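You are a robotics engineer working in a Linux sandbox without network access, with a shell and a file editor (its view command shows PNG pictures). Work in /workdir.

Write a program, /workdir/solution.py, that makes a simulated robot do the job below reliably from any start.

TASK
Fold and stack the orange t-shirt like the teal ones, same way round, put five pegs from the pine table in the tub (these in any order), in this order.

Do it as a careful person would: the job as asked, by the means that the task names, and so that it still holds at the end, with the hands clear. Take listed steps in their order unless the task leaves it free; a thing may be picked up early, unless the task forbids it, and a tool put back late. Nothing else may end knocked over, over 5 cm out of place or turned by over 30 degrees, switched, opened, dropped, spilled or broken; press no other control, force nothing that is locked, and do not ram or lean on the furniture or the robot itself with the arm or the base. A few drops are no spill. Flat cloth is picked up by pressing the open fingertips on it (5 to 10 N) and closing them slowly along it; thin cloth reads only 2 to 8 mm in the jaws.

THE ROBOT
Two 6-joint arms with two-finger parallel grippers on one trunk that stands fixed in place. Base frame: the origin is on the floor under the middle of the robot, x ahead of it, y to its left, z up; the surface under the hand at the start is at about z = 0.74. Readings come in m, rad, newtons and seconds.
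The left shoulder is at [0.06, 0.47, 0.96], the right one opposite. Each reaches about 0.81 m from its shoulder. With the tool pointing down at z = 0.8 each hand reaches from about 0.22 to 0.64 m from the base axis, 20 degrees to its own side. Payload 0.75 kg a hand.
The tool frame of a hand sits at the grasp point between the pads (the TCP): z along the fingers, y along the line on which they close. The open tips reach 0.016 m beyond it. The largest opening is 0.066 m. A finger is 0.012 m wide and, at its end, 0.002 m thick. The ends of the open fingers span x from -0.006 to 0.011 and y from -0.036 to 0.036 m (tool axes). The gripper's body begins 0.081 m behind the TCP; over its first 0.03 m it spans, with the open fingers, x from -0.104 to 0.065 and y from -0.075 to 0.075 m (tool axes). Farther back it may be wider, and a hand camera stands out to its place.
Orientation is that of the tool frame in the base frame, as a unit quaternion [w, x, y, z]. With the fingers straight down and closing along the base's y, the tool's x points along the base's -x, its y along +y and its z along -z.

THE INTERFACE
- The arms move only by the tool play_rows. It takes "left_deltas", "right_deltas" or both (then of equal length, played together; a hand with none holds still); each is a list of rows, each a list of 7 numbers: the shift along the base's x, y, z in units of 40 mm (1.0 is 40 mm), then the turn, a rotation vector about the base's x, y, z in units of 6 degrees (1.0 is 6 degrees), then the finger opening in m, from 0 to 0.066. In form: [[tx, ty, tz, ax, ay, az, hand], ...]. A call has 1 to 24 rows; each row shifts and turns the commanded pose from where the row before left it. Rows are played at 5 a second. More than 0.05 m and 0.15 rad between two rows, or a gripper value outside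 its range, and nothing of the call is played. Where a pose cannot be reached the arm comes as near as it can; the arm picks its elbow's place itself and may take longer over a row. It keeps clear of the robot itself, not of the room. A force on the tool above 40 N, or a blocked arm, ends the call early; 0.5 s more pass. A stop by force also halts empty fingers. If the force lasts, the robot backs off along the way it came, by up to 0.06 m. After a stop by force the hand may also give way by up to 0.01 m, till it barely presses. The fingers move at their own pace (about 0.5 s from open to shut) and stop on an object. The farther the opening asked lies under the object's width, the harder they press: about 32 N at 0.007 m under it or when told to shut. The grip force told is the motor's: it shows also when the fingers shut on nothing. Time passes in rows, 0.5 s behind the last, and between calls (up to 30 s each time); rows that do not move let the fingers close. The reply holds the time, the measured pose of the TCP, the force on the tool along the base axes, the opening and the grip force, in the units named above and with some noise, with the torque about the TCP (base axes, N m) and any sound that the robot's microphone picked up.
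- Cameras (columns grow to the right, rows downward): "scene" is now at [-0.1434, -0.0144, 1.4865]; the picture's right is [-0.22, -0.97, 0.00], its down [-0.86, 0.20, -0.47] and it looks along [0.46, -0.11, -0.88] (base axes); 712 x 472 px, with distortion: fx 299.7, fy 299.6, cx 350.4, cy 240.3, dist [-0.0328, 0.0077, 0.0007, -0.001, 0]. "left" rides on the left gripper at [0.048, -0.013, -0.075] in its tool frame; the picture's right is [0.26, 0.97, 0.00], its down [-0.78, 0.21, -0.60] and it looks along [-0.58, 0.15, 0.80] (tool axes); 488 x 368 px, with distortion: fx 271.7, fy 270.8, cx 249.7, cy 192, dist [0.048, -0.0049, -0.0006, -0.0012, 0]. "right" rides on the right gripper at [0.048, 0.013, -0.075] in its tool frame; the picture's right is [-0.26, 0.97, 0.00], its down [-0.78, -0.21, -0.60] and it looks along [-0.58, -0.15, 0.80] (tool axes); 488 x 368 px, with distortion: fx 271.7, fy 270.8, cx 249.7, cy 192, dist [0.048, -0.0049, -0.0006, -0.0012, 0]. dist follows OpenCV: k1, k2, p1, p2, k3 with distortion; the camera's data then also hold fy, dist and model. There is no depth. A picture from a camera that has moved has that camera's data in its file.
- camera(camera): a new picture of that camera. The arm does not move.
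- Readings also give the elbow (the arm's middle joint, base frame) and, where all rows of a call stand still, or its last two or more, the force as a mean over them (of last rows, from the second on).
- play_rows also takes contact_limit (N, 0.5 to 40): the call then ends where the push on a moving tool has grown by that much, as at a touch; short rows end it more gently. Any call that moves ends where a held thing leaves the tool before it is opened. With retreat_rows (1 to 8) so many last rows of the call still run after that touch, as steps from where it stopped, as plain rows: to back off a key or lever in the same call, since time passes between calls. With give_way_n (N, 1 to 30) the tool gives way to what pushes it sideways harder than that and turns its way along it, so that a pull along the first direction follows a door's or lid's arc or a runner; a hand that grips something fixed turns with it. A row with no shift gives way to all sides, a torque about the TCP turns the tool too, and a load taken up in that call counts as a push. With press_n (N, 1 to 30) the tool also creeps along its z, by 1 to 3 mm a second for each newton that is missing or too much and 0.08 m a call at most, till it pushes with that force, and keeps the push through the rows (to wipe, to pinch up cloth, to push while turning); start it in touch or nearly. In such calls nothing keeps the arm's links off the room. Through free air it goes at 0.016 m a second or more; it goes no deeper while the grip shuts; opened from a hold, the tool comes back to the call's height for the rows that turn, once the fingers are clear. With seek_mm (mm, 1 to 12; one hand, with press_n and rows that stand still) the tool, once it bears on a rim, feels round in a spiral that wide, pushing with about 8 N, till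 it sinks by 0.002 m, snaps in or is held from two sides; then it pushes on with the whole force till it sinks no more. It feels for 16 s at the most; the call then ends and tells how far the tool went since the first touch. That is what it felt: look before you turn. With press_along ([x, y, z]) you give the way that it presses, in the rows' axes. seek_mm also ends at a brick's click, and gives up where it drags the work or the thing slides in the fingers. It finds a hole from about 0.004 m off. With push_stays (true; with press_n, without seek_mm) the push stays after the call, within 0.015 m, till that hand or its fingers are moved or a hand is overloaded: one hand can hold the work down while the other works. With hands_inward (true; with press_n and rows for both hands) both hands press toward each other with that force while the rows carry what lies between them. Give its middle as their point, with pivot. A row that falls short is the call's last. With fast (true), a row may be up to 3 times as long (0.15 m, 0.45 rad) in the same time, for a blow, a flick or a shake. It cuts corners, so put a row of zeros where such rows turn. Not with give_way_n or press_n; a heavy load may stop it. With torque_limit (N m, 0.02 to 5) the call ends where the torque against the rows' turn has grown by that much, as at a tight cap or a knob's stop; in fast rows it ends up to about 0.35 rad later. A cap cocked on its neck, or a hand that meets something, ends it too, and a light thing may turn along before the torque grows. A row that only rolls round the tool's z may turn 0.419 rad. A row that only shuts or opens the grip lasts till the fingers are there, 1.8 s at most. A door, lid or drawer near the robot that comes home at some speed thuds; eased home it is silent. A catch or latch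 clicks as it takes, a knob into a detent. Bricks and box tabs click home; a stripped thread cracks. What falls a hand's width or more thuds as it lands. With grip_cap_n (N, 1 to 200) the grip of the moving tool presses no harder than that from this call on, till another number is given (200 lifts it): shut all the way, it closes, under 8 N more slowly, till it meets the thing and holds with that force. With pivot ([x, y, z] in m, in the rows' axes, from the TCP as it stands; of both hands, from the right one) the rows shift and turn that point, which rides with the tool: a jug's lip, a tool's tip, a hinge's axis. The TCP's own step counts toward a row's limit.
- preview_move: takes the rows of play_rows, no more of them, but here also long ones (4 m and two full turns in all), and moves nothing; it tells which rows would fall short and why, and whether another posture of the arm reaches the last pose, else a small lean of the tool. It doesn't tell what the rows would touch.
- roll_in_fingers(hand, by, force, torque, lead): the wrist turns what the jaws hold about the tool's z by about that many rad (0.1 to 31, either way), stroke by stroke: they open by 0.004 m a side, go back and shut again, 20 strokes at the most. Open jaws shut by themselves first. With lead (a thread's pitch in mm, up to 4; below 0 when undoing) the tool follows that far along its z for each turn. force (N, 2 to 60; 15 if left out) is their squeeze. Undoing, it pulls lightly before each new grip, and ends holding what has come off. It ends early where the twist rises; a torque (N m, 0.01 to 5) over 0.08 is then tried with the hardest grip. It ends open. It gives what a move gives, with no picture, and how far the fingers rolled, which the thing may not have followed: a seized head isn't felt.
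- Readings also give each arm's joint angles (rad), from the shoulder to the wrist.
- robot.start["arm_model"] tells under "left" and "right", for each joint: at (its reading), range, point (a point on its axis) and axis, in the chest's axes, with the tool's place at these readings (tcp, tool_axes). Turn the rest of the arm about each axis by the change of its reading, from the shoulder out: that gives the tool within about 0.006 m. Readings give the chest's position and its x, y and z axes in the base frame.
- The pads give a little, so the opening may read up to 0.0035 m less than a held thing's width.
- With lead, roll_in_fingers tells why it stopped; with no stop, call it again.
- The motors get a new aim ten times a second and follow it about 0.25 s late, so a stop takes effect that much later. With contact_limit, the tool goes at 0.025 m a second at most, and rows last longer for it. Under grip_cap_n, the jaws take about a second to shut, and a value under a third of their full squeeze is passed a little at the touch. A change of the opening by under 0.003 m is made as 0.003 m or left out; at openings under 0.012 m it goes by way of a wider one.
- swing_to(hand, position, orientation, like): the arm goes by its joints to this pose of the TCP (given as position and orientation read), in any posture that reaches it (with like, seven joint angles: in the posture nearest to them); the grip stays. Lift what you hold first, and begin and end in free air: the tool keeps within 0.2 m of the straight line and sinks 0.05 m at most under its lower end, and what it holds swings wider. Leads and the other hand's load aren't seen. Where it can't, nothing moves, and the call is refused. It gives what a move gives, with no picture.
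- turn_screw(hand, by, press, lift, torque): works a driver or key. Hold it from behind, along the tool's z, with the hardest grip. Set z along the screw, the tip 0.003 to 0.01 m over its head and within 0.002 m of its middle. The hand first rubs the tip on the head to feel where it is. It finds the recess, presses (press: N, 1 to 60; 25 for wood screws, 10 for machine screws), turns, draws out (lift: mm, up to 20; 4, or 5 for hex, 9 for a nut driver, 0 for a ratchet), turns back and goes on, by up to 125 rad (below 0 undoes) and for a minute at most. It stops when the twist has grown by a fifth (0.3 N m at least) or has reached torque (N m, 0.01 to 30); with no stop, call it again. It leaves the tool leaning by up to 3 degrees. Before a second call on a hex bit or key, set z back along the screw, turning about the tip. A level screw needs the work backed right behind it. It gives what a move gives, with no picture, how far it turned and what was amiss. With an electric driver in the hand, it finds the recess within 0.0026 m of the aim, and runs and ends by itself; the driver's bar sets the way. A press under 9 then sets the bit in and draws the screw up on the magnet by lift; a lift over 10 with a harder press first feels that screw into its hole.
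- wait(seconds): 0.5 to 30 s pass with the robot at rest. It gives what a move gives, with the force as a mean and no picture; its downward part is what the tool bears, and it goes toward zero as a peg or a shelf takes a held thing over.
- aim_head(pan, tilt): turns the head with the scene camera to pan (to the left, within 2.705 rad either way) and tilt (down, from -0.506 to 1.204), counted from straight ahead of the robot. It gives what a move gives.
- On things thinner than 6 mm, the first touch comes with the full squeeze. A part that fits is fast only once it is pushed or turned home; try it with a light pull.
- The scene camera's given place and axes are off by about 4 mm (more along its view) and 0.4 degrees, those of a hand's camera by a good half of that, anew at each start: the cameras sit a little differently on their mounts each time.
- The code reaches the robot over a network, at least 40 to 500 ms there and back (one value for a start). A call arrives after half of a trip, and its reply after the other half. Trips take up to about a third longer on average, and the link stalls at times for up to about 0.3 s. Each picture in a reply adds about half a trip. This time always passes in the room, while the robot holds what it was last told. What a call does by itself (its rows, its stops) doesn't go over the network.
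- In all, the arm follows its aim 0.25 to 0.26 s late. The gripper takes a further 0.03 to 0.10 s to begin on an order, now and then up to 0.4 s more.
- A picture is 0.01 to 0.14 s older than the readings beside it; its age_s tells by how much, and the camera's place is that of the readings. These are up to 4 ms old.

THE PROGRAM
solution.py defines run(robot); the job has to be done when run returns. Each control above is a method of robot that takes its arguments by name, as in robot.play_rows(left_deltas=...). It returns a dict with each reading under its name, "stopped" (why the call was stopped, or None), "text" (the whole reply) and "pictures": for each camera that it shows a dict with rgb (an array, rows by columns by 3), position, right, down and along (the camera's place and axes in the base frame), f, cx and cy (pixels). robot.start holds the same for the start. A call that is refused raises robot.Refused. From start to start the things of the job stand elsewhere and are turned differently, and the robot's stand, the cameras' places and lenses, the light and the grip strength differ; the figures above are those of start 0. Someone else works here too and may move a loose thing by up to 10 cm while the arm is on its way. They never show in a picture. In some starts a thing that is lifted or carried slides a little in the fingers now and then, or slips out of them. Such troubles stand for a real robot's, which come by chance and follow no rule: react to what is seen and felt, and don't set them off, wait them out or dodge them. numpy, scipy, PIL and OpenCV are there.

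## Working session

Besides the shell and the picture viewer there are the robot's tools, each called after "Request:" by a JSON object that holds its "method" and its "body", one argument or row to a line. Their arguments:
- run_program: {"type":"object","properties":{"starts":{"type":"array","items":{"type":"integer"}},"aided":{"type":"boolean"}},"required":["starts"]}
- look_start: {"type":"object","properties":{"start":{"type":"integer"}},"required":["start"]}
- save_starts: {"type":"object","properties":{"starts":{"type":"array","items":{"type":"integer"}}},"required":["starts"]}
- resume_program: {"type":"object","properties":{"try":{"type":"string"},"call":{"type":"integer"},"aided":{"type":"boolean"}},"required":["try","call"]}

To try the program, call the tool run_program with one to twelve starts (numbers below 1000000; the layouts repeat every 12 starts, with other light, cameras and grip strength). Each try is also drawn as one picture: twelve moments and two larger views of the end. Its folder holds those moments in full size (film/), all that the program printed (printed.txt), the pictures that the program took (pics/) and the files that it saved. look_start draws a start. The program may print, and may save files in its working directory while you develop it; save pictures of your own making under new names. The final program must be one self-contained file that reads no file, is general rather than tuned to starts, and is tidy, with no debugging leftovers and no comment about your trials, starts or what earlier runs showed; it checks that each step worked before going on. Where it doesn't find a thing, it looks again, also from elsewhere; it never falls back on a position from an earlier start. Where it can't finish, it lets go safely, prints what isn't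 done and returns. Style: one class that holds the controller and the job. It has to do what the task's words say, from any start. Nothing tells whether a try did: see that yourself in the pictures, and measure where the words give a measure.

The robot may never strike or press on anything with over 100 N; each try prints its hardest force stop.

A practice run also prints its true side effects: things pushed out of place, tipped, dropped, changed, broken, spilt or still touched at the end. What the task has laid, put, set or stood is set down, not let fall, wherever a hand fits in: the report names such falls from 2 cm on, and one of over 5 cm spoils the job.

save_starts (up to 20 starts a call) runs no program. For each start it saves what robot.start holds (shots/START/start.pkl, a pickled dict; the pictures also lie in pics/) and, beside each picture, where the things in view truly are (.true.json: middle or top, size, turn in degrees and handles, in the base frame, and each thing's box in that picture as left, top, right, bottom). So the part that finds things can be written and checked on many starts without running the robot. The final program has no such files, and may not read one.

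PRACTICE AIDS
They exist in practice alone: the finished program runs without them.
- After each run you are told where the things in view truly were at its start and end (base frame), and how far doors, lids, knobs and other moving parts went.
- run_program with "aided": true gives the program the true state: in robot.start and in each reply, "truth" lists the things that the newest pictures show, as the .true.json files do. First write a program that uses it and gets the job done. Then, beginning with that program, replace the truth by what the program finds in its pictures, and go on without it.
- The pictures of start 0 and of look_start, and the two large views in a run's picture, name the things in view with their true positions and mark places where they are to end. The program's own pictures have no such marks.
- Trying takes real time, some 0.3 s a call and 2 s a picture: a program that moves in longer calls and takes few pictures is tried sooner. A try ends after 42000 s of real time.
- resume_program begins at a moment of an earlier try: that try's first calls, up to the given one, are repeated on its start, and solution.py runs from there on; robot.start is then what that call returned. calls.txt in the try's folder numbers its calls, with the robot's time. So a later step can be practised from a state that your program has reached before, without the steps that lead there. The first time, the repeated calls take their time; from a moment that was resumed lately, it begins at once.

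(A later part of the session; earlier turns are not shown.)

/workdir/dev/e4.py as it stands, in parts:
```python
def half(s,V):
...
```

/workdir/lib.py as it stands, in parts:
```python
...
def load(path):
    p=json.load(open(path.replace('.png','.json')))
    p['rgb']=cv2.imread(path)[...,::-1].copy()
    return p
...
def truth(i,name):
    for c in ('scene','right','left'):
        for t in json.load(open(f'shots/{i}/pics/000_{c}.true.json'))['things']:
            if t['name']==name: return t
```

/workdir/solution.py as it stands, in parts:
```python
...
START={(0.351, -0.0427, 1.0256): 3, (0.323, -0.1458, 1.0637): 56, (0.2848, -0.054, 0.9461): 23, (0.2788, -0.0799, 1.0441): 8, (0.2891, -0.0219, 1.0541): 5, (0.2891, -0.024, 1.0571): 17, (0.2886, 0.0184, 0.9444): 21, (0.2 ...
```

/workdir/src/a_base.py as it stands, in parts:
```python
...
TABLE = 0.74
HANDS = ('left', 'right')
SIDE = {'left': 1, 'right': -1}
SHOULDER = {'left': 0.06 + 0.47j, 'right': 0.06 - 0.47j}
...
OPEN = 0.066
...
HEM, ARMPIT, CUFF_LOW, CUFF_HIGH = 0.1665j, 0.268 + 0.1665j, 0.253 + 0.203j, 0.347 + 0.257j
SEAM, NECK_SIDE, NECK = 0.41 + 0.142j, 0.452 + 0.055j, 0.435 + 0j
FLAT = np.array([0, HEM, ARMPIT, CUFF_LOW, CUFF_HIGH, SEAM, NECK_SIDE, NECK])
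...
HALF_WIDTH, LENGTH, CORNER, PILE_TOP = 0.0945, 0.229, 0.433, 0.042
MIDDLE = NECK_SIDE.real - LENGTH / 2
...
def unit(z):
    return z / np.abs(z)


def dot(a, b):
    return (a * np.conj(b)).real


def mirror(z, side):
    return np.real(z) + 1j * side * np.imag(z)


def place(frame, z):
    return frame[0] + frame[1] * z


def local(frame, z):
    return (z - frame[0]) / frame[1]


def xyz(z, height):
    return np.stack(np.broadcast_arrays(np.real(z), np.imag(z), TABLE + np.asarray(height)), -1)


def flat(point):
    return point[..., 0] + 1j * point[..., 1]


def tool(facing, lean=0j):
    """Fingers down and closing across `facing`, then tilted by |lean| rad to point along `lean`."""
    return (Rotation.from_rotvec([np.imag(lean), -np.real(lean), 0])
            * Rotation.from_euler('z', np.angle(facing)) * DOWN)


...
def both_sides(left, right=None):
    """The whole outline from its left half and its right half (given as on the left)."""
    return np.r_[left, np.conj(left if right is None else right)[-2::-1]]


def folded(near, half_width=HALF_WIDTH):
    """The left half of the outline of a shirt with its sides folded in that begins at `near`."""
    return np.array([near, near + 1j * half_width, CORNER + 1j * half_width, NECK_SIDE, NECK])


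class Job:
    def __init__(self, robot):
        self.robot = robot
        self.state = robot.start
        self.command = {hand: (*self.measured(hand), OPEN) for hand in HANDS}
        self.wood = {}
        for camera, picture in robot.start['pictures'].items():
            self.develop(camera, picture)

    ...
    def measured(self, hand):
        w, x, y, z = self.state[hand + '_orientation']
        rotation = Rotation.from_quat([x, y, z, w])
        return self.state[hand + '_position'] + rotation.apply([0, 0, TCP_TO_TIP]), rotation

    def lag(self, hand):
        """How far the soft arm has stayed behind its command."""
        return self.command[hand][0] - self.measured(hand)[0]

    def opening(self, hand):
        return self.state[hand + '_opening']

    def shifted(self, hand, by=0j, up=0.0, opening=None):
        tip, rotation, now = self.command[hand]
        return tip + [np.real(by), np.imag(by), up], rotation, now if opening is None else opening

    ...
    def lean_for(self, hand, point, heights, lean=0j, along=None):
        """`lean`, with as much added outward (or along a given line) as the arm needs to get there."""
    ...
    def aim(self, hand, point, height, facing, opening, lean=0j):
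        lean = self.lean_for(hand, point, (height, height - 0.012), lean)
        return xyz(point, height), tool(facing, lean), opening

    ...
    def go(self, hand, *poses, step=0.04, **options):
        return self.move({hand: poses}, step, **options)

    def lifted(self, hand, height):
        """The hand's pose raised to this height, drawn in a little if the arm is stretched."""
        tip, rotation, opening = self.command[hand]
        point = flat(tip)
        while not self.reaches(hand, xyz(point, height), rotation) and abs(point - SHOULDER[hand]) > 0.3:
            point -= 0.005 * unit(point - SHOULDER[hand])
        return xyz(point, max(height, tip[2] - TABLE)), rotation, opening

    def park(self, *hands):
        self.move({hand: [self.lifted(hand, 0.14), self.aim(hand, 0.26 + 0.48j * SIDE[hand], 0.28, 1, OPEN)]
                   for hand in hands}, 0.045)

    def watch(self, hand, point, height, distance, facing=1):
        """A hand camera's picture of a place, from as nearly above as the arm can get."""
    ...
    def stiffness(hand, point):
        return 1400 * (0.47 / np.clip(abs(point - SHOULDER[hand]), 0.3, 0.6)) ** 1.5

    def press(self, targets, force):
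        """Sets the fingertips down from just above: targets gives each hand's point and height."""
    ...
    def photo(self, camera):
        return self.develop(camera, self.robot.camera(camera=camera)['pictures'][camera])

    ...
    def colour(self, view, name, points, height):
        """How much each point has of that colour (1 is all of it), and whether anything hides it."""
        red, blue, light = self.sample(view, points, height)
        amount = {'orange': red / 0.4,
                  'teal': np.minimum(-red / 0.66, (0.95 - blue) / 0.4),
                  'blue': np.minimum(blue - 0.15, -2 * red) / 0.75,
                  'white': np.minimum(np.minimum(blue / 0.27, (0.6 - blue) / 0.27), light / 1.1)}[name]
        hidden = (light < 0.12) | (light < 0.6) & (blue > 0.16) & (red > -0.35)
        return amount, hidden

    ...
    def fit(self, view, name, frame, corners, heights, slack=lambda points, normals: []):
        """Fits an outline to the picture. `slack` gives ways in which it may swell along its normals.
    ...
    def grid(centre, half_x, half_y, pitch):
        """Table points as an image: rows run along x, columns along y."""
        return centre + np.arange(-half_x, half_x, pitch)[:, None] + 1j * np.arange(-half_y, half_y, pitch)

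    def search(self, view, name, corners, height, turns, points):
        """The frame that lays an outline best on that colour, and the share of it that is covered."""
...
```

View /workdir/pics/a.png

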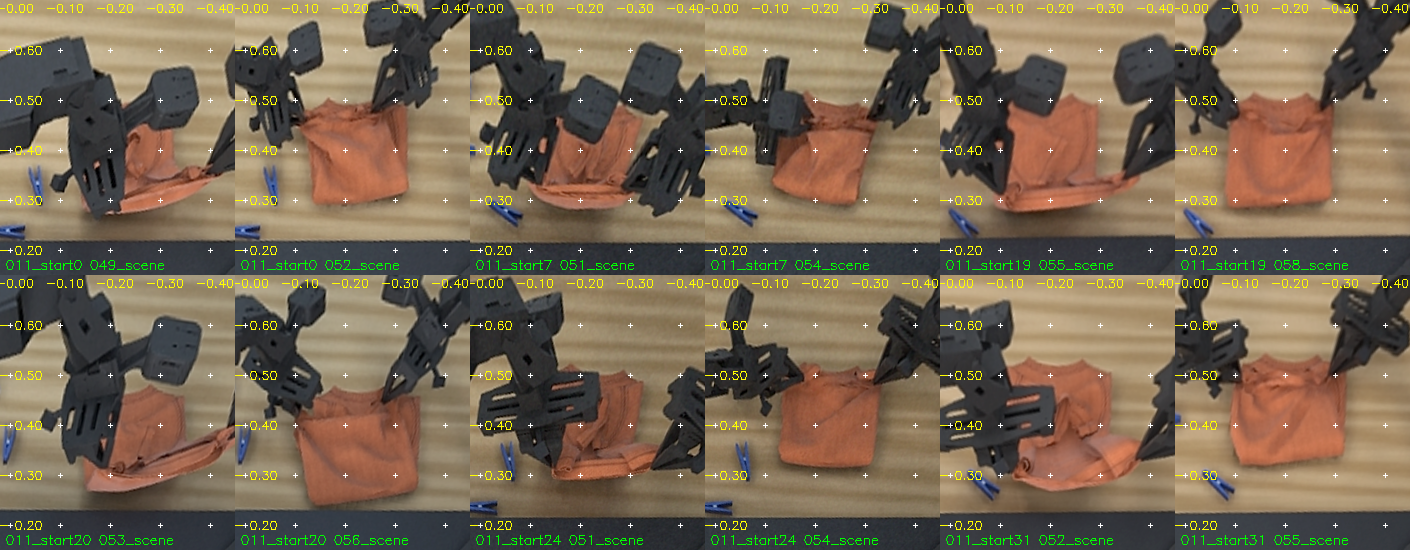

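```bash
cd /workdir && python3 - <<'E'
s=open('src/a_base.py').read()
s=s.replace("'blue': np.minimum(blue - 0.15, -2 * red) / 0.75,","'blue': np.minimum(blue - 0.25, -2.5 * red) / 0.6,")
s=s.replace('''def folded(near''','''def half(corners, side):
    """A piece of the left outline, or the same piece of the right one."""
    return mirror(np.array(corners), side)[::side]


def folded(near''')
s=s.replace('''class Job:''','''def packet_slack(points, normals):
    """A folded shirt may be wider and longer than it should."""
    return [np.abs(normals.imag) > 0.99, np.abs(normals.imag) < 0.99]


class Job:''')
open('src/a_base.py','w').write(s)
E
cat > src/b_shirt.py <<'E'

    # ------------------------------------------------------------------ cloth handling

    def pinch(self, grips, force=9):
        """Presses open fingers on the cloth and shuts them. Returns where each hand found its place.

        A grip holds: point, height, facing, lean, width, inward (toward the finger that stays put),
        and outline with its heights (a piece of the cloth's edge to aim by). None if that isn't there.
        """
        def above(grip, rise, offset=0j):
            return (xyz(grip['point'] + offset, grip['height'] + rise), tool(grip['facing'], grip['lean']), grip['width'])

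        low = {hand: grip['heights'][1] + 0.02 for hand, grip in grips.items()}
        self.move({hand: [self.aim(hand, g['point'], 0.15, g['facing'], g['width'], g['lean']),
                          above(g, low[hand] + 0.04), above(g, low[hand])] for hand, g in grips.items()})
        offsets = {hand: self.peek(hand, 'orange', g['outline'], g['heights']) for hand, g in grips.items()}
        if None in offsets.values():
            return None
        if max(map(abs, offsets.values())) > 0.004:
            self.move({hand: [above(g, low[hand] + 0.012, offsets[hand]), above(g, low[hand] - 0.004, offsets[hand])]
                       for hand, g in grips.items()})
        self.press({hand: (g['point'] + offsets[hand], g['height']) for hand, g in grips.items()}, force)
        paths = {}
        for hand, grip in grips.items():
            tip, rotation, width = self.command[hand]
            across = rotation.apply([0, 1, 0])
            across *= np.sign(dot(flat(across), grip['inward'])) * width / 2 * grip['anchor']
            paths[hand] = [(tip + f * across, rotation, width * (1 - f)) for f in (0.2, 0.4, 0.6, 0.8, 1, 1, 1, 1)]
            if not grip['anchor']:
                paths[hand] = [(tip, rotation, 0)]
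        self.move(paths)
        return offsets

    def let_go(self, *hands, opening=0.03):
        """Opens the fingers and draws them back along their length."""
        self.move({hand: [self.shifted(hand, opening=opening)] for hand in hands})
        paths = {}
        for hand in hands:
            tip, rotation, _ = self.command[hand]
            paths[hand] = [(tip - rotation.apply([0, 0, 0.06]), rotation, opening)]
        self.move(paths, 0.025)

    def slide(self, start, goal, facing, turn, width, height):
        """Drags cloth over the table under the pressed fingertips of the right hand."""
        lean = self.lean_for('right', max(start, goal, key=lambda z: abs(z - SHOULDER['right'])), (-0.02, 0.06))
        self.go('right', self.aim('right', start, 0.15, facing, width, lean),
                *[(xyz(start, height + rise), tool(facing, lean), width) for rise in (0.07, 0.035)])
        self.press({'right': (start, height)}, 4)
        self.go('right', (xyz(goal, self.command['right'][0][2] - TABLE), tool(facing * turn, lean), width),
                step=0.015, press_n=4, press_along=[0, 0, -1])
        tip, rotation, _ = self.command['right']
        tip = np.r_[tip[:2], self.measured('right')[0][2] - 4 / self.stiffness('right', goal) - 0.004]
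        self.command['right'] = (tip, rotation, width)
        self.go('right', self.lifted('right', 0.07))

    # ------------------------------------------------------------------ the shirt

    def survey(self):
        self.park(*HANDS)
        return self.photo('scene')

    def find(self, view, name, corners, heights, slack=lambda points, normals: [], near=None):
        """Searches the table for an outline, or the neighbourhood of a frame, and fits it there."""
        if near is None:
            turns, points = np.arange(-48, 49, 6), self.grid(0.52 - 0.15j, 0.36, 0.7, 0.006)
        else:
            middle = place(near, (corners.real.min() + corners.real.max()) / 2)
            turns, points = np.degrees(np.angle(near[1])) + np.arange(-28, 29, 4), self.grid(middle, 0.36, 0.4, 0.006)
        frame, cover = self.search(view, name, corners, np.mean(heights), np.radians(turns), points)
        frame, sizes, match = self.fit(view, name, frame, corners, heights, slack)
        return frame, sizes, cover, match

    def find_shirt(self, view, done):
        """The frame of the shirt, of which the sides in `done` are folded in."""
        halves = [folded(0) if side in done else FLAT for side in (1, -1)]

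        def slack(points, normals):
            on = [(normals.imag * side > 0.99) & (side in done) for side in (1, -1)]
            if len(done) < 2:
                return [on[1], on[1] * (1 - points.real / CORNER)]
            return [on[0] | on[1], (on[0] | on[1]) * (1 - points.real / CORNER), normals.real < -0.99]

        return self.find(view, 'orange', both_sides(*halves), (0.003, 0.008 if done else 0.004), slack)

    def cuff_grip(self, frame, side):
        V = self.V
        inward = mirror(0.5 - 0.866j, side)
        point = place(frame, mirror((CUFF_LOW + CUFF_HIGH) / 2, side) + inward * (V['w'] / 2 + V['in']))
        facing = frame[1] * inward * 1j * side
        return dict(point=point, height=0.002, facing=facing, width=V['w'], inward=frame[1] * inward, anchor=V['anchor'],
                    lean=self.lean_for('right', point, (-0.015, 0.06), along=facing), heights=(0.003, 0.003),
                    outline=place(frame, half([0.2 + HEM, ARMPIT, CUFF_LOW, CUFF_HIGH], side)))

    def fold_side(self, frame, side):
        """Pinches a cuff and lays that side of the shirt over its back."""
        V = self.V
        grip = self.cuff_grip(frame, side)
        offsets = self.pinch({'right': grip})
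        if offsets is None or self.opening('right') < 0.0012:
            self.let_go('right')
            return False
        frame = (frame[0] + offsets['right'], frame[1])
        held = local(frame, grip['point'] + offsets['right'] + grip['inward'] * grip['width'] / 2)
        goal = place(frame, np.conj(held) + 2j * side * V['line'] + V['du'] + (0 if V['anchor'] else 0.008j * side))
        start, over = flat(self.command['right'][0]), -1j * side * frame[1]
        top, end = V['hf'] * (abs(held.imag) - V['line']), V['end'][side > 0]
        turn = np.angle(frame[1] ** 2 / grip['facing'] ** 2)
        path = [(xyz(start, 0.012), self.command['right'][1], 0)]
        for f in np.linspace(0, 1, 12)[1:]:
            point = start + (goal - start) * (f / 2 + (1 - np.cos(np.pi * f)) / 4)
            height = 0.012 + (end - 0.012) * f + (top - (0.012 + end) / 2) * np.sin(np.pi * f)
            path.append(self.aim('right', point, height, grip['facing'] * np.exp(1j * turn * f), 0,
                                 grip['lean'] * (1 - f) - over * V['lean'] * f))
        carried = self.go('right', *path, step=0.047)
        self.go('right', self.shifted('right', up=0.7 * np.clip(self.lag('right')[2], -0.012, 0.012), opening=V['ro']))
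        sweep = V['sweep'] * over * np.exp(1j * side * V['sdir'])
        self.go('right', self.shifted('right', sweep, 0.004), self.shifted('right', 1.1 * sweep, 0.045), step=0.025)
        return carried

    def shift_shirt(self, frame, goal, how):
        if how == 'two':
            for at, pivot in ((0.36, 0.10), (0.10, 0.36)):
                start, target = place(frame, at), place(goal, at)
                direction = unit((target - place(frame, pivot)) / (at - pivot))
                self.slide(start, target, frame[1] * 1j, direction / frame[1], 0.02, 0.006)
                frame = (target - direction * at, direction)
        else:
            self.slide(place(frame, how), place(goal, how), frame[1] * 1j, goal[1] / frame[1], OPEN, 0.004)

    def hem_grip(self, frame, hand, corner):
        V, side = self.V, SIDE[hand]
        facing = frame[1] * -1j * side * np.exp(-1j * side * V['diag'])
        inward = facing * 1j * side
        point = place(frame, corner + mirror(0.003 - 0.003j, side) + mirror(0.707 - 0.707j, side) * (V['hL'] - V['hw'] / 2))
        edge = corner.real + 1j * abs(corner.imag)
        return dict(point=point, height=0.004, facing=facing, width=V['hw'], inward=inward, anchor=V['hanchor'],
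                    lean=self.lean_for(hand, point, (-0.015, 0.07), 0.44 * facing, along=facing), heights=(0.005, 0.01),
                    outline=place(frame, half([corner.real + 0.02j, edge, edge + 0.07], side)))

    def hem_shift(self, frame):
        """The frame at which the left hand reaches both the hem and the place where it is laid."""
        origin, direction = frame
        for _ in range(40):
            laid = origin + direction * (self.V['collar'] - origin.real) / direction.real + direction * (-0.03 + 0.07j)
            if abs(origin + direction * (0.015 + 0.08j) - SHOULDER['left']) < 0.655 and abs(laid - SHOULDER['left']) < 0.695:
                break
            origin += 0.005j
        if origin == frame[0] and origin.real > 0.2:
            return None
        return complex(max(origin.real, 0.24), origin.imag), direction

    def fold_hem(self, frame, sizes):
        """Both hands take the hem, draw the shirt nearer and lay the hem on the shoulders."""
        V = self.V
        wide, taper, longer = sizes
        grips = {hand: self.hem_grip(frame, hand, mirror(-np.clip(longer, -0.02, 0.01) + 1j * (HALF_WIDTH + wide + taper), SIDE[hand]))
                 for hand in HANDS}
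        offsets = self.pinch(grips)
        if offsets is None or min(map(self.opening, HANDS)) < 0.0008:
            self.let_go(*HANDS)
            return None
        held = {hand: local(frame, flat(self.command[hand][0])) for hand in HANDS}
        spread = (held['left'] - held['right']).imag / 2 - V['slack']

        def both(frame, u, height, f):
            poses = {}
            for hand, grip in grips.items():
                side = SIDE[hand]
                facing = grip['facing'] * np.exp(1j * side * f * (V['diag'] + V['diag1']))
                poses[hand] = self.aim(hand, place(frame, u + 1j * side * spread), height, facing, 0,
                                       grip['lean'] * (1 - f) - 0.38j * side * frame[1] * f)
            return poses

        def carry(*stops):
            return self.move({hand: [stop[hand] for stop in stops] for hand in HANDS}, 0.03)

        back = (V['hx'] - frame[0].real) / frame[1].real
        top = np.interp(V['collar'] - V['hx'], [0.22, 0.25, 0.305, 0.33], [0.28, 0.25, 0.22, 0.2])
        first = {hand: (xyz(flat(self.command[hand][0]), 0.03), self.command[hand][1], 0) for hand in HANDS}
        good = carry(first, both(frame, max(back, 0.01), 0.13, 0.1), both(frame, back, top, 0.3))
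        frame = (place(frame, back + V['collar'] - V['hx'] - NECK.real), frame[1])
        good = good and carry(both(frame, 0.215, 0.19, 0.6), both(frame, 0.29, 0.1, 1))
        shoulders = both_sides(folded(0.36))[1:-1]
        found, _, match = self.fit(self.photo('scene'), 'orange', frame, shoulders, (0.004, 0.008),
                                   lambda points, normals: [np.abs(normals.imag) > 0.99])
        self.note('collar', frame, found, match)
        if match > 0.3:
            frame = (place(found, NECK) - frame[1] * NECK, frame[1])
        good = good and carry(both(frame, 0.355, 0.065, 1))
        for hand in HANDS:
            self.peek(hand, 'orange', place(frame, half([0.39 + 1j * (HALF_WIDTH + wide), CORNER + 1j * (HALF_WIDTH + wide), NECK_SIDE, NECK], SIDE[hand])), (0.004, 0.008))
        good = good and carry(both(frame, V['ue'], 0.026, 1))
        self.let_go(*HANDS, opening=0.025)
        return frame

    def find_packet(self, view, near, base=0.0):
        return self.find(view, 'orange', both_sides(folded(NECK_SIDE.real - LENGTH)), (base + 0.008, base + 0.02), packet_slack, near)

    def find_pile(self, view, near=None):
        return self.find(view, 'teal', both_sides(folded(NECK_SIDE.real - LENGTH)), (0.008, 0.034), packet_slack, near)

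    def turn_onto_pile(self, frame, sizes, pile):
        """Takes the folded shirt by its left edge and turns it over, like a page, onto the pile."""
        V = self.V
        half_width = HALF_WIDTH + sizes[0]
        right = -1j * frame[1]
        for deeper in (0, 0.006, 0.012):
            point = place(frame, MIDDLE + V['tu'] + 1j * (half_width - V['tL'] - deeper + (V['tw'] + deeper) / 2))
            grip = dict(point=point, height=0.003 + V['tw'] / 2 * np.sin(V['scoop']), facing=frame[1], width=V['tw'] + deeper, inward=right,
                        anchor=V['tanchor'], lean=self.lean_for('right', point, (-0.015, 0.08), right * V['scoop'], frame[1]),
                        outline=place(frame, MIDDLE + np.array([-0.08, 0.05]) + 1j * half_width), heights=(0.008, 0.025))
            offsets = self.pinch({'right': grip}, 11)
            if offsets is None:
                return False
            start = flat(self.command['right'][0])
            self.go('right', (xyz(start, 0.015), self.command['right'][1], 0))
            if self.opening('right') > 0.0041:
                break
            self.let_go('right', opening=0.05)

        def over_pile(across, height, lean):
            return self.aim('right', place(pile, MIDDLE + V['tu'] + 1j * across), height, pile[1], 0, 1j * pile[1] * lean)

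        turning = [self.aim('right', start + right * V['rad'] * (1 - np.cos(a)), 0.015 + V['rad'] * np.sin(a), frame[1], 0,
                            grip['lean'] * np.cos(a)) for a in np.radians([18, 36, 54, 72, 90])]
        if V['path'] == 'low':
            stages = [[self.aim('right', start + right * d, h, frame[1], 0) for d, h in ((0.03, 0.06), (0.06, 0.085), (0.1, 0.1))],
                      [over_pile(0.2, 0.125, 0.3)], [over_pile(0.05, 0.125, V['el'])]]
        elif V['path'] == 'brush':
            stages = [turning, [self.aim('right', start + right * V['rad'], 0.22, frame[1], 0), over_pile(0.17, 0.21, V['el'])],
                      [over_pile(0.1, 0.19, V['el']), over_pile(0.04, 0.17, V['el']), over_pile(-0.02, 0.125, V['el'])]]
        else:
            stages = [turning, [self.aim('right', start + right * V['rad'], 0.25, frame[1], 0), over_pile(0.11, 0.25, V['el'])],
                      [over_pile(0.08, 0.225, V['el']), over_pile(0.03, 0.19, V['el']), over_pile(-0.025, 0.135, V['el'])]]
        for stage in stages:
            self.go('right', *stage, step=0.03)
            self.note('carry')
        self.go('right', over_pile(-0.075, 0.068, V['el']), step=0.03)
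        self.note('laid')
        self.let_go('right', opening=0.035)
        return True

    def shirt(self):
        V = self.V
        self.state = self.robot.aim_head(pan=-0.2, tilt=0.92)
        view = self.survey()
        pile = self.find_pile(view)[0]
        frame = self.find_shirt(view, ())[0]
        self.note('start', frame)
        if V['how'] == 'pre' and self.hem_shift(frame):
            goal = self.hem_shift(frame)
            self.shift_shirt(frame, (goal[0] - 0.02j, goal[1]), 0.245 + 0.06j)
            frame = self.find_shirt(self.survey(), ())[0]
            self.note('slid', frame)
        for side, done in ((-1, (-1,)), (1, (-1, 1))):
            goal = frame
            while abs(self.cuff_grip(goal, side)['point'] - SHOULDER['right']) > 0.695:
                goal = (goal[0] - (0.005 if goal[0].real > 0.235 else 0.005j), goal[1])
            if abs(goal[0] - frame[0]) > 0.007:
                self.shift_shirt(frame, goal, 0.245 - 0.01j)
                frame = self.find_shirt(self.survey(), done[:-1])[0]
                self.note('slid', frame)
            for _ in range(3):
                if self.fold_side(frame, side):
                    break
                frame = self.find_shirt(self.survey(), done[:-1])[0]
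            frame, sizes, _, _ = self.find_shirt(self.survey(), done)
            self.note('side', frame)
        self.note('strip', frame)
        goal = self.hem_shift(frame)
        if goal:
            self.shift_shirt(frame, goal, 0.26 if V['how'] == 'pre' else V['how'])
            frame, sizes, _, _ = self.find_shirt(self.survey(), done)
            self.note('slid', frame)
        for _ in range(3):
            laid = self.fold_hem(frame, sizes)
            view = self.survey()
            if laid:
                break
            frame, sizes, _, _ = self.find_shirt(view, done)
        else:
            return False
        frame, sizes, _, _ = self.find_packet(view, laid)
        pile = self.find_pile(view)[0]
        self.note('packet', frame)
        before = self.find_pile(self.watch('right', place(pile, MIDDLE), PILE_TOP, 0.38, pile[1]), pile)
        self.turn_onto_pile(frame, sizes, pile)
        view = self.survey()
        self.find_packet(view, pile, PILE_TOP)
        self.find_packet(self.watch('right', place(pile, MIDDLE), PILE_TOP, 0.38, pile[1]), pile, PILE_TOP)
        self.note('end', pile)
E
cat > src/z_dev.py <<'E'


import time
LOG = open('log.txt', 'w')
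def say(*a): print(*a, file=LOG, flush=True)
def cz(z, k=3): return f'({z.real:.{k}f},{z.imag:.{k}f})'
def cf(f): return f'{cz(f[0])}@{np.degrees(np.angle(f[1])):.1f}'
class Spy:
    def __init__(s, robot): s.robot, s.start, s.Refused, s.n, s.truth, s.files = robot, robot.start, robot.Refused, 0, {}, {}
    def __getattr__(s, name):
        def call(*a, **k):
            if name != 'preview_move': s.n += 1
            r = getattr(s.robot, name)(*a, **k)
            for t in r.get('truth') or []:
                s.truth[t['name'] + ('2' if t['name'].startswith('folded') and t['centre'][2] > 0.76 else '')] = t
            return r
        return call
class Dev(Job):
    V = {}
    def move(s, paths, step=0.04, **o):
        import sys
        ok = super().move(paths, step, **o); f = sys._getframe(1)
        while f.f_code.co_name in ('go', 'carry', '<lambda>'): f = f.f_back
        for h in paths:
            r = s.state; z = s.measured(h)[1].apply([0, 0, 1])
            say(f"{f.f_code.co_name:9.9s} #{s.robot.n} t={r['time_s']:.0f} {h[0]} tip={np.round(s.measured(h)[0]-[0,0,TABLE],3).tolist()} lag={np.round(s.lag(h)*1e3).astype(int).tolist()} L={np.degrees(np.arccos(-z[2])):.0f} F={np.round(r[h+'_contact_force']).astype(int).tolist()} o={r[h+'_opening']*1e3:.1f} g={r[h+'_gripper_force']:.0f} {r['stopped'] or ''}".replace(', ', ','))
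        for l in s.state['text'].split('\n'):
            if 'short' in l or 'sound' in l or 'heard' in l: say('   !!', l[:200])
        return ok
    def peek(s, hand, name, *a, **k):
        e = super().peek(hand, name, *a, **k); say('   PEEK', f'#{s.robot.n}', hand, name, None if e is None else cz(e * 1e3, 1)); return e
    def find(s, view, name, *a, **k):
        r = super().find(view, name, *a, **k); say('   FIND', f'#{s.robot.n}', view['camera'], name, cf(r[0]), 'mid', cz(place(r[0], MIDDLE)), np.round(r[1] * 1e3).tolist(), round(r[2], 2), round(r[3], 2)); return r
    def note(s, tag, frame=None, *more):
        if tag in ('carry', 'laid'):
            s.photo('scene' if tag == 'laid' else 'left'); return
        t = s.robot.truth.get('orange t-shirt')
        uv = lambda p: cz(local(frame, complex(*p[:2])))[:-1] + f',{p[2]-TABLE:.3f})'
        if t: say('   SHIRT', tag, 'own', *map(uv, t['own_corners']), 'neck', uv(t['neck']), f"top {t['top_z']-TABLE:.3f} mid", uv(t['centre']), *([cf(frame), cf(more[0]), more[1]] if more else []))
        if tag == 'end':
            if t: say('   CORNERS', *map(uv, t['corners']))
            for k, t in s.robot.truth.items():
                if k.startswith('folded'): say('   PILE', t['centre'], t['yaw'] + 90)
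        if tag in ('strip', 'packet'):
            say('   SNAP', tag, s.robot.n + 2, cf(frame))
            s.watch('right', place(frame, 0.26 if tag == 'strip' else MIDDLE), 0.01, 0.42 if tag == 'strip' else 0.36, frame[1])
        if tag == 'packet': s.go('left', s.aim('left', 0.40 + 0.10j, 0.2, -1j, OPEN, -0.6j))
def run(robot):
    n = START.get(tuple(robot.start['right_position']))
    job = Dev(Spy(robot)); job.V = variant(n); say(n, job.V); job.V = {**BASE, **job.V}
    job.run() if hasattr(job, 'run') and not job.V.get('only') else getattr(job, job.V.get('only', 'shirt'))()
E
cat > src/v12.py <<'E'
D = np.radians
BASE = {'w': 0.036, 'in': 0.003, **dict(anchor=1, line=0.099, du=0.018, hf=0.55, end=(0.016, 0.026), lean=D(35), ro=0.012, sweep=0.055, sdir=0.3,
        how=0.26, diag=D(38), diag1=D(45), hw=0.045, hL=0.035, hanchor=1, slack=0.0, collar=0.47, hx=0.19, ue=0.405,
        tu=0, tL=0.035, tw=0.05, scoop=D(8), tanchor=1, rad=0.15, el=D(35), path='brush')}
STARTS = [0, 1, 2, 3, 4, 5, 7, 8, 9, 10, 11, 12]
def variant(n):
    k = STARTS.index(n); V = {}
    V.update([{}, dict(anchor=0), dict(end=(0.016, 0.034)), dict(lean=D(48), end=(0.018, 0.026))][k % 4])
    V.update({0: dict(how=0.26), 1: dict(how='two'), 7: dict(how='two'), 8: dict(how='pre'), 12: dict(how=0.29), 11: dict(how='pre')}.get(n, {}))
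    V.update([{}, dict(hanchor=0)][k // 6])
    V.update([dict(path='brush'), dict(path='low'), dict(path='land')][k % 3])
    V.update([dict(tanchor=1), dict(tanchor=0, scoop=D(3))][k // 3 % 2])
    return V
E
cat > mk.py <<'E'
import sys,glob,pickle,os
c='dev/starts.pkl'
S=pickle.load(open(c,'rb')) if os.path.exists(c) else {}
for f in glob.glob('shots/*/start.pkl'):
    n=int(f.split('/')[1])
    if n not in S.values(): S[tuple(pickle.load(open(f,'rb'))['right_position'])]=n
pickle.dump(S,open(c,'wb'))
parts=sorted(glob.glob('src/[a-d]_*.py'))+['src/z_dev.py','src/'+sys.argv[1]]
open('solution.py','w').write(''.join(open(a).read() for a in parts)+f'\nSTART={S!r}\n')
compile(open('solution.py').read(),'s','exec')
E
cat > dry.py <<'E'
# dry run against a fake robot: catches code errors and row-limit / reach problems
import sys,pickle,numpy as np,os
from scipy.spatial.transform import Rotation as Rot
src=open('solution.py').read(); os.chdir('/tmp')
class Fake:
    class Refused(Exception): pass
    def __init__(s,n): s.start=pickle.load(open(f'/workdir/shots/{n}/start.pkl','rb')); s.r=dict(s.start); s.rows=0
    def play_rows(s,**k):
        s.r=dict(s.r)
        for h in ('left','right'):
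            rows=k.get(h+'_deltas')
            if rows is None: continue
            assert 1<=len(rows)<=24; s.rows+=len(rows)
            p=np.array(s.r[h+'_position']); q=s.r[h+'_orientation']; R=Rot.from_quat([*q[1:],q[0]])
            for r in rows:
                d=np.array(r[:3])*0.04; a=np.array(r[3:6])*np.radians(6); assert np.linalg.norm(d)<=0.05 and np.linalg.norm(a)<=0.15 and 0<=r[6]<=0.066,r
                p=p+d; R=Rot.from_rotvec(a)*R
                w=p-R.apply([0,0,0.1997])-[0.06,0.47*(1 if h=='left' else -1),0.96]; n=np.linalg.norm(w)
                if n>0.6 or np.arccos(w[2]/n)-np.arccos((0.3059**2+n*n-0.2999**2)/(2*0.3059*n))>1.415: print('   reach',h,p.round(3),n.round(3),sys._getframe(4).f_code.co_name,sys._getframe(5).f_code.co_name)
            q=R.as_quat(); s.r.update({h+'_position':p.tolist(),h+'_orientation':[q[3],*q[:3]],h+'_opening':max(r[6],s.thick),h+'_contact_force':[0,0,14]})
        return s.r
    thick=0.012
    def camera(s,camera): return s.start
    def __getattr__(s,n): return lambda **k: s.r
for n in map(int,sys.argv[1].split(',')):
    g={}; exec(src,g); f=Fake(n)
    g['Job'].peek=lambda *a,**k: 0.002+0j
    g['run'](f); print(n,'rows',f.rows)
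E
python3 mk.py v12.py && python3 dry.py 0,1,2,3,4,7,8,11 2>&1 | tail -40
```

```text
   reach right [ 0.557 -0.188  0.773] 0.622 go fold_side
   reach right [ 0.557 -0.185  0.794] 0.623 go fold_side
   reach right [ 0.558 -0.182  0.814] 0.626 go fold_side
   reach right [ 0.543 -0.191  0.84 ] 0.611 park survey
7 rows 510
   reach right [ 0.559 -0.232  0.773] 0.59 go fold_side
   reach right [ 0.562 -0.214  0.774] 0.604 go fold_side
   reach right [ 0.566 -0.196  0.775] 0.618 go fold_side
   reach right [ 0.566 -0.193  0.796] 0.619 go fold_side
   reach right [ 0.567 -0.19   0.816] 0.621 go fold_side
   reach right [ 0.555 -0.196  0.844] 0.608 park survey
   reach left [ 0.277 -0.108  0.785] 0.594 pinch fold_hem
   reach left [ 0.277 -0.108  0.775] 0.595 press pinch
   reach left [ 0.278 -0.108  0.765] 0.597 press pinch
   reach left [ 0.278 -0.108  0.755] 0.598 press pinch
   reach left [ 0.279 -0.108  0.745] 0.6 press pinch
   reach left [ 0.279 -0.108  0.745] 0.6 pinch fold_hem
   reach left [ 0.279 -0.108  0.763] 0.597 carry fold_hem
   reach left [ 0.279 -0.108  0.781] 0.596 carry fold_hem
   reach left [ 0.447 -0.154  0.79 ] 0.593 carry fold_hem
   reach left [ 0.462 -0.159  0.777] 0.599 carry fold_hem
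   reach left [ 0.462 -0.159  0.777] 0.599 let_go fold_hem
8 rows 540
   reach right [ 0.596 -0.18   0.773] 0.597 go fold_side
   reach right [ 0.6   -0.162  0.774] 0.611 go fold_side
   reach right [ 0.603 -0.144  0.776] 0.625 go fold_side
   reach right [ 0.604 -0.141  0.796] 0.627 go fold_side
   reach right [ 0.605 -0.138  0.817] 0.629 go fold_side
   reach right [ 0.589 -0.148  0.845] 0.613 park survey
   reach left [ 0.329 -0.059  0.825] 0.612 pinch fold_hem
   reach left [ 0.329 -0.059  0.785] 0.614 pinch fold_hem
   reach left [ 0.33  -0.059  0.775] 0.615 press pinch
   reach left [ 0.33  -0.059  0.765] 0.616 press pinch
   reach left [ 0.331 -0.059  0.755] 0.617 press pinch
   reach left [ 0.331 -0.059  0.745] 0.619 press pinch
   reach left [ 0.331 -0.059  0.745] 0.619 pinch fold_hem
   reach left [ 0.331 -0.059  0.763] 0.617 carry fold_hem
   reach left [ 0.331 -0.059  0.781] 0.615 carry fold_hem
   reach left [ 0.332 -0.059  0.806] 0.606 carry fold_hem
11 rows 539
```

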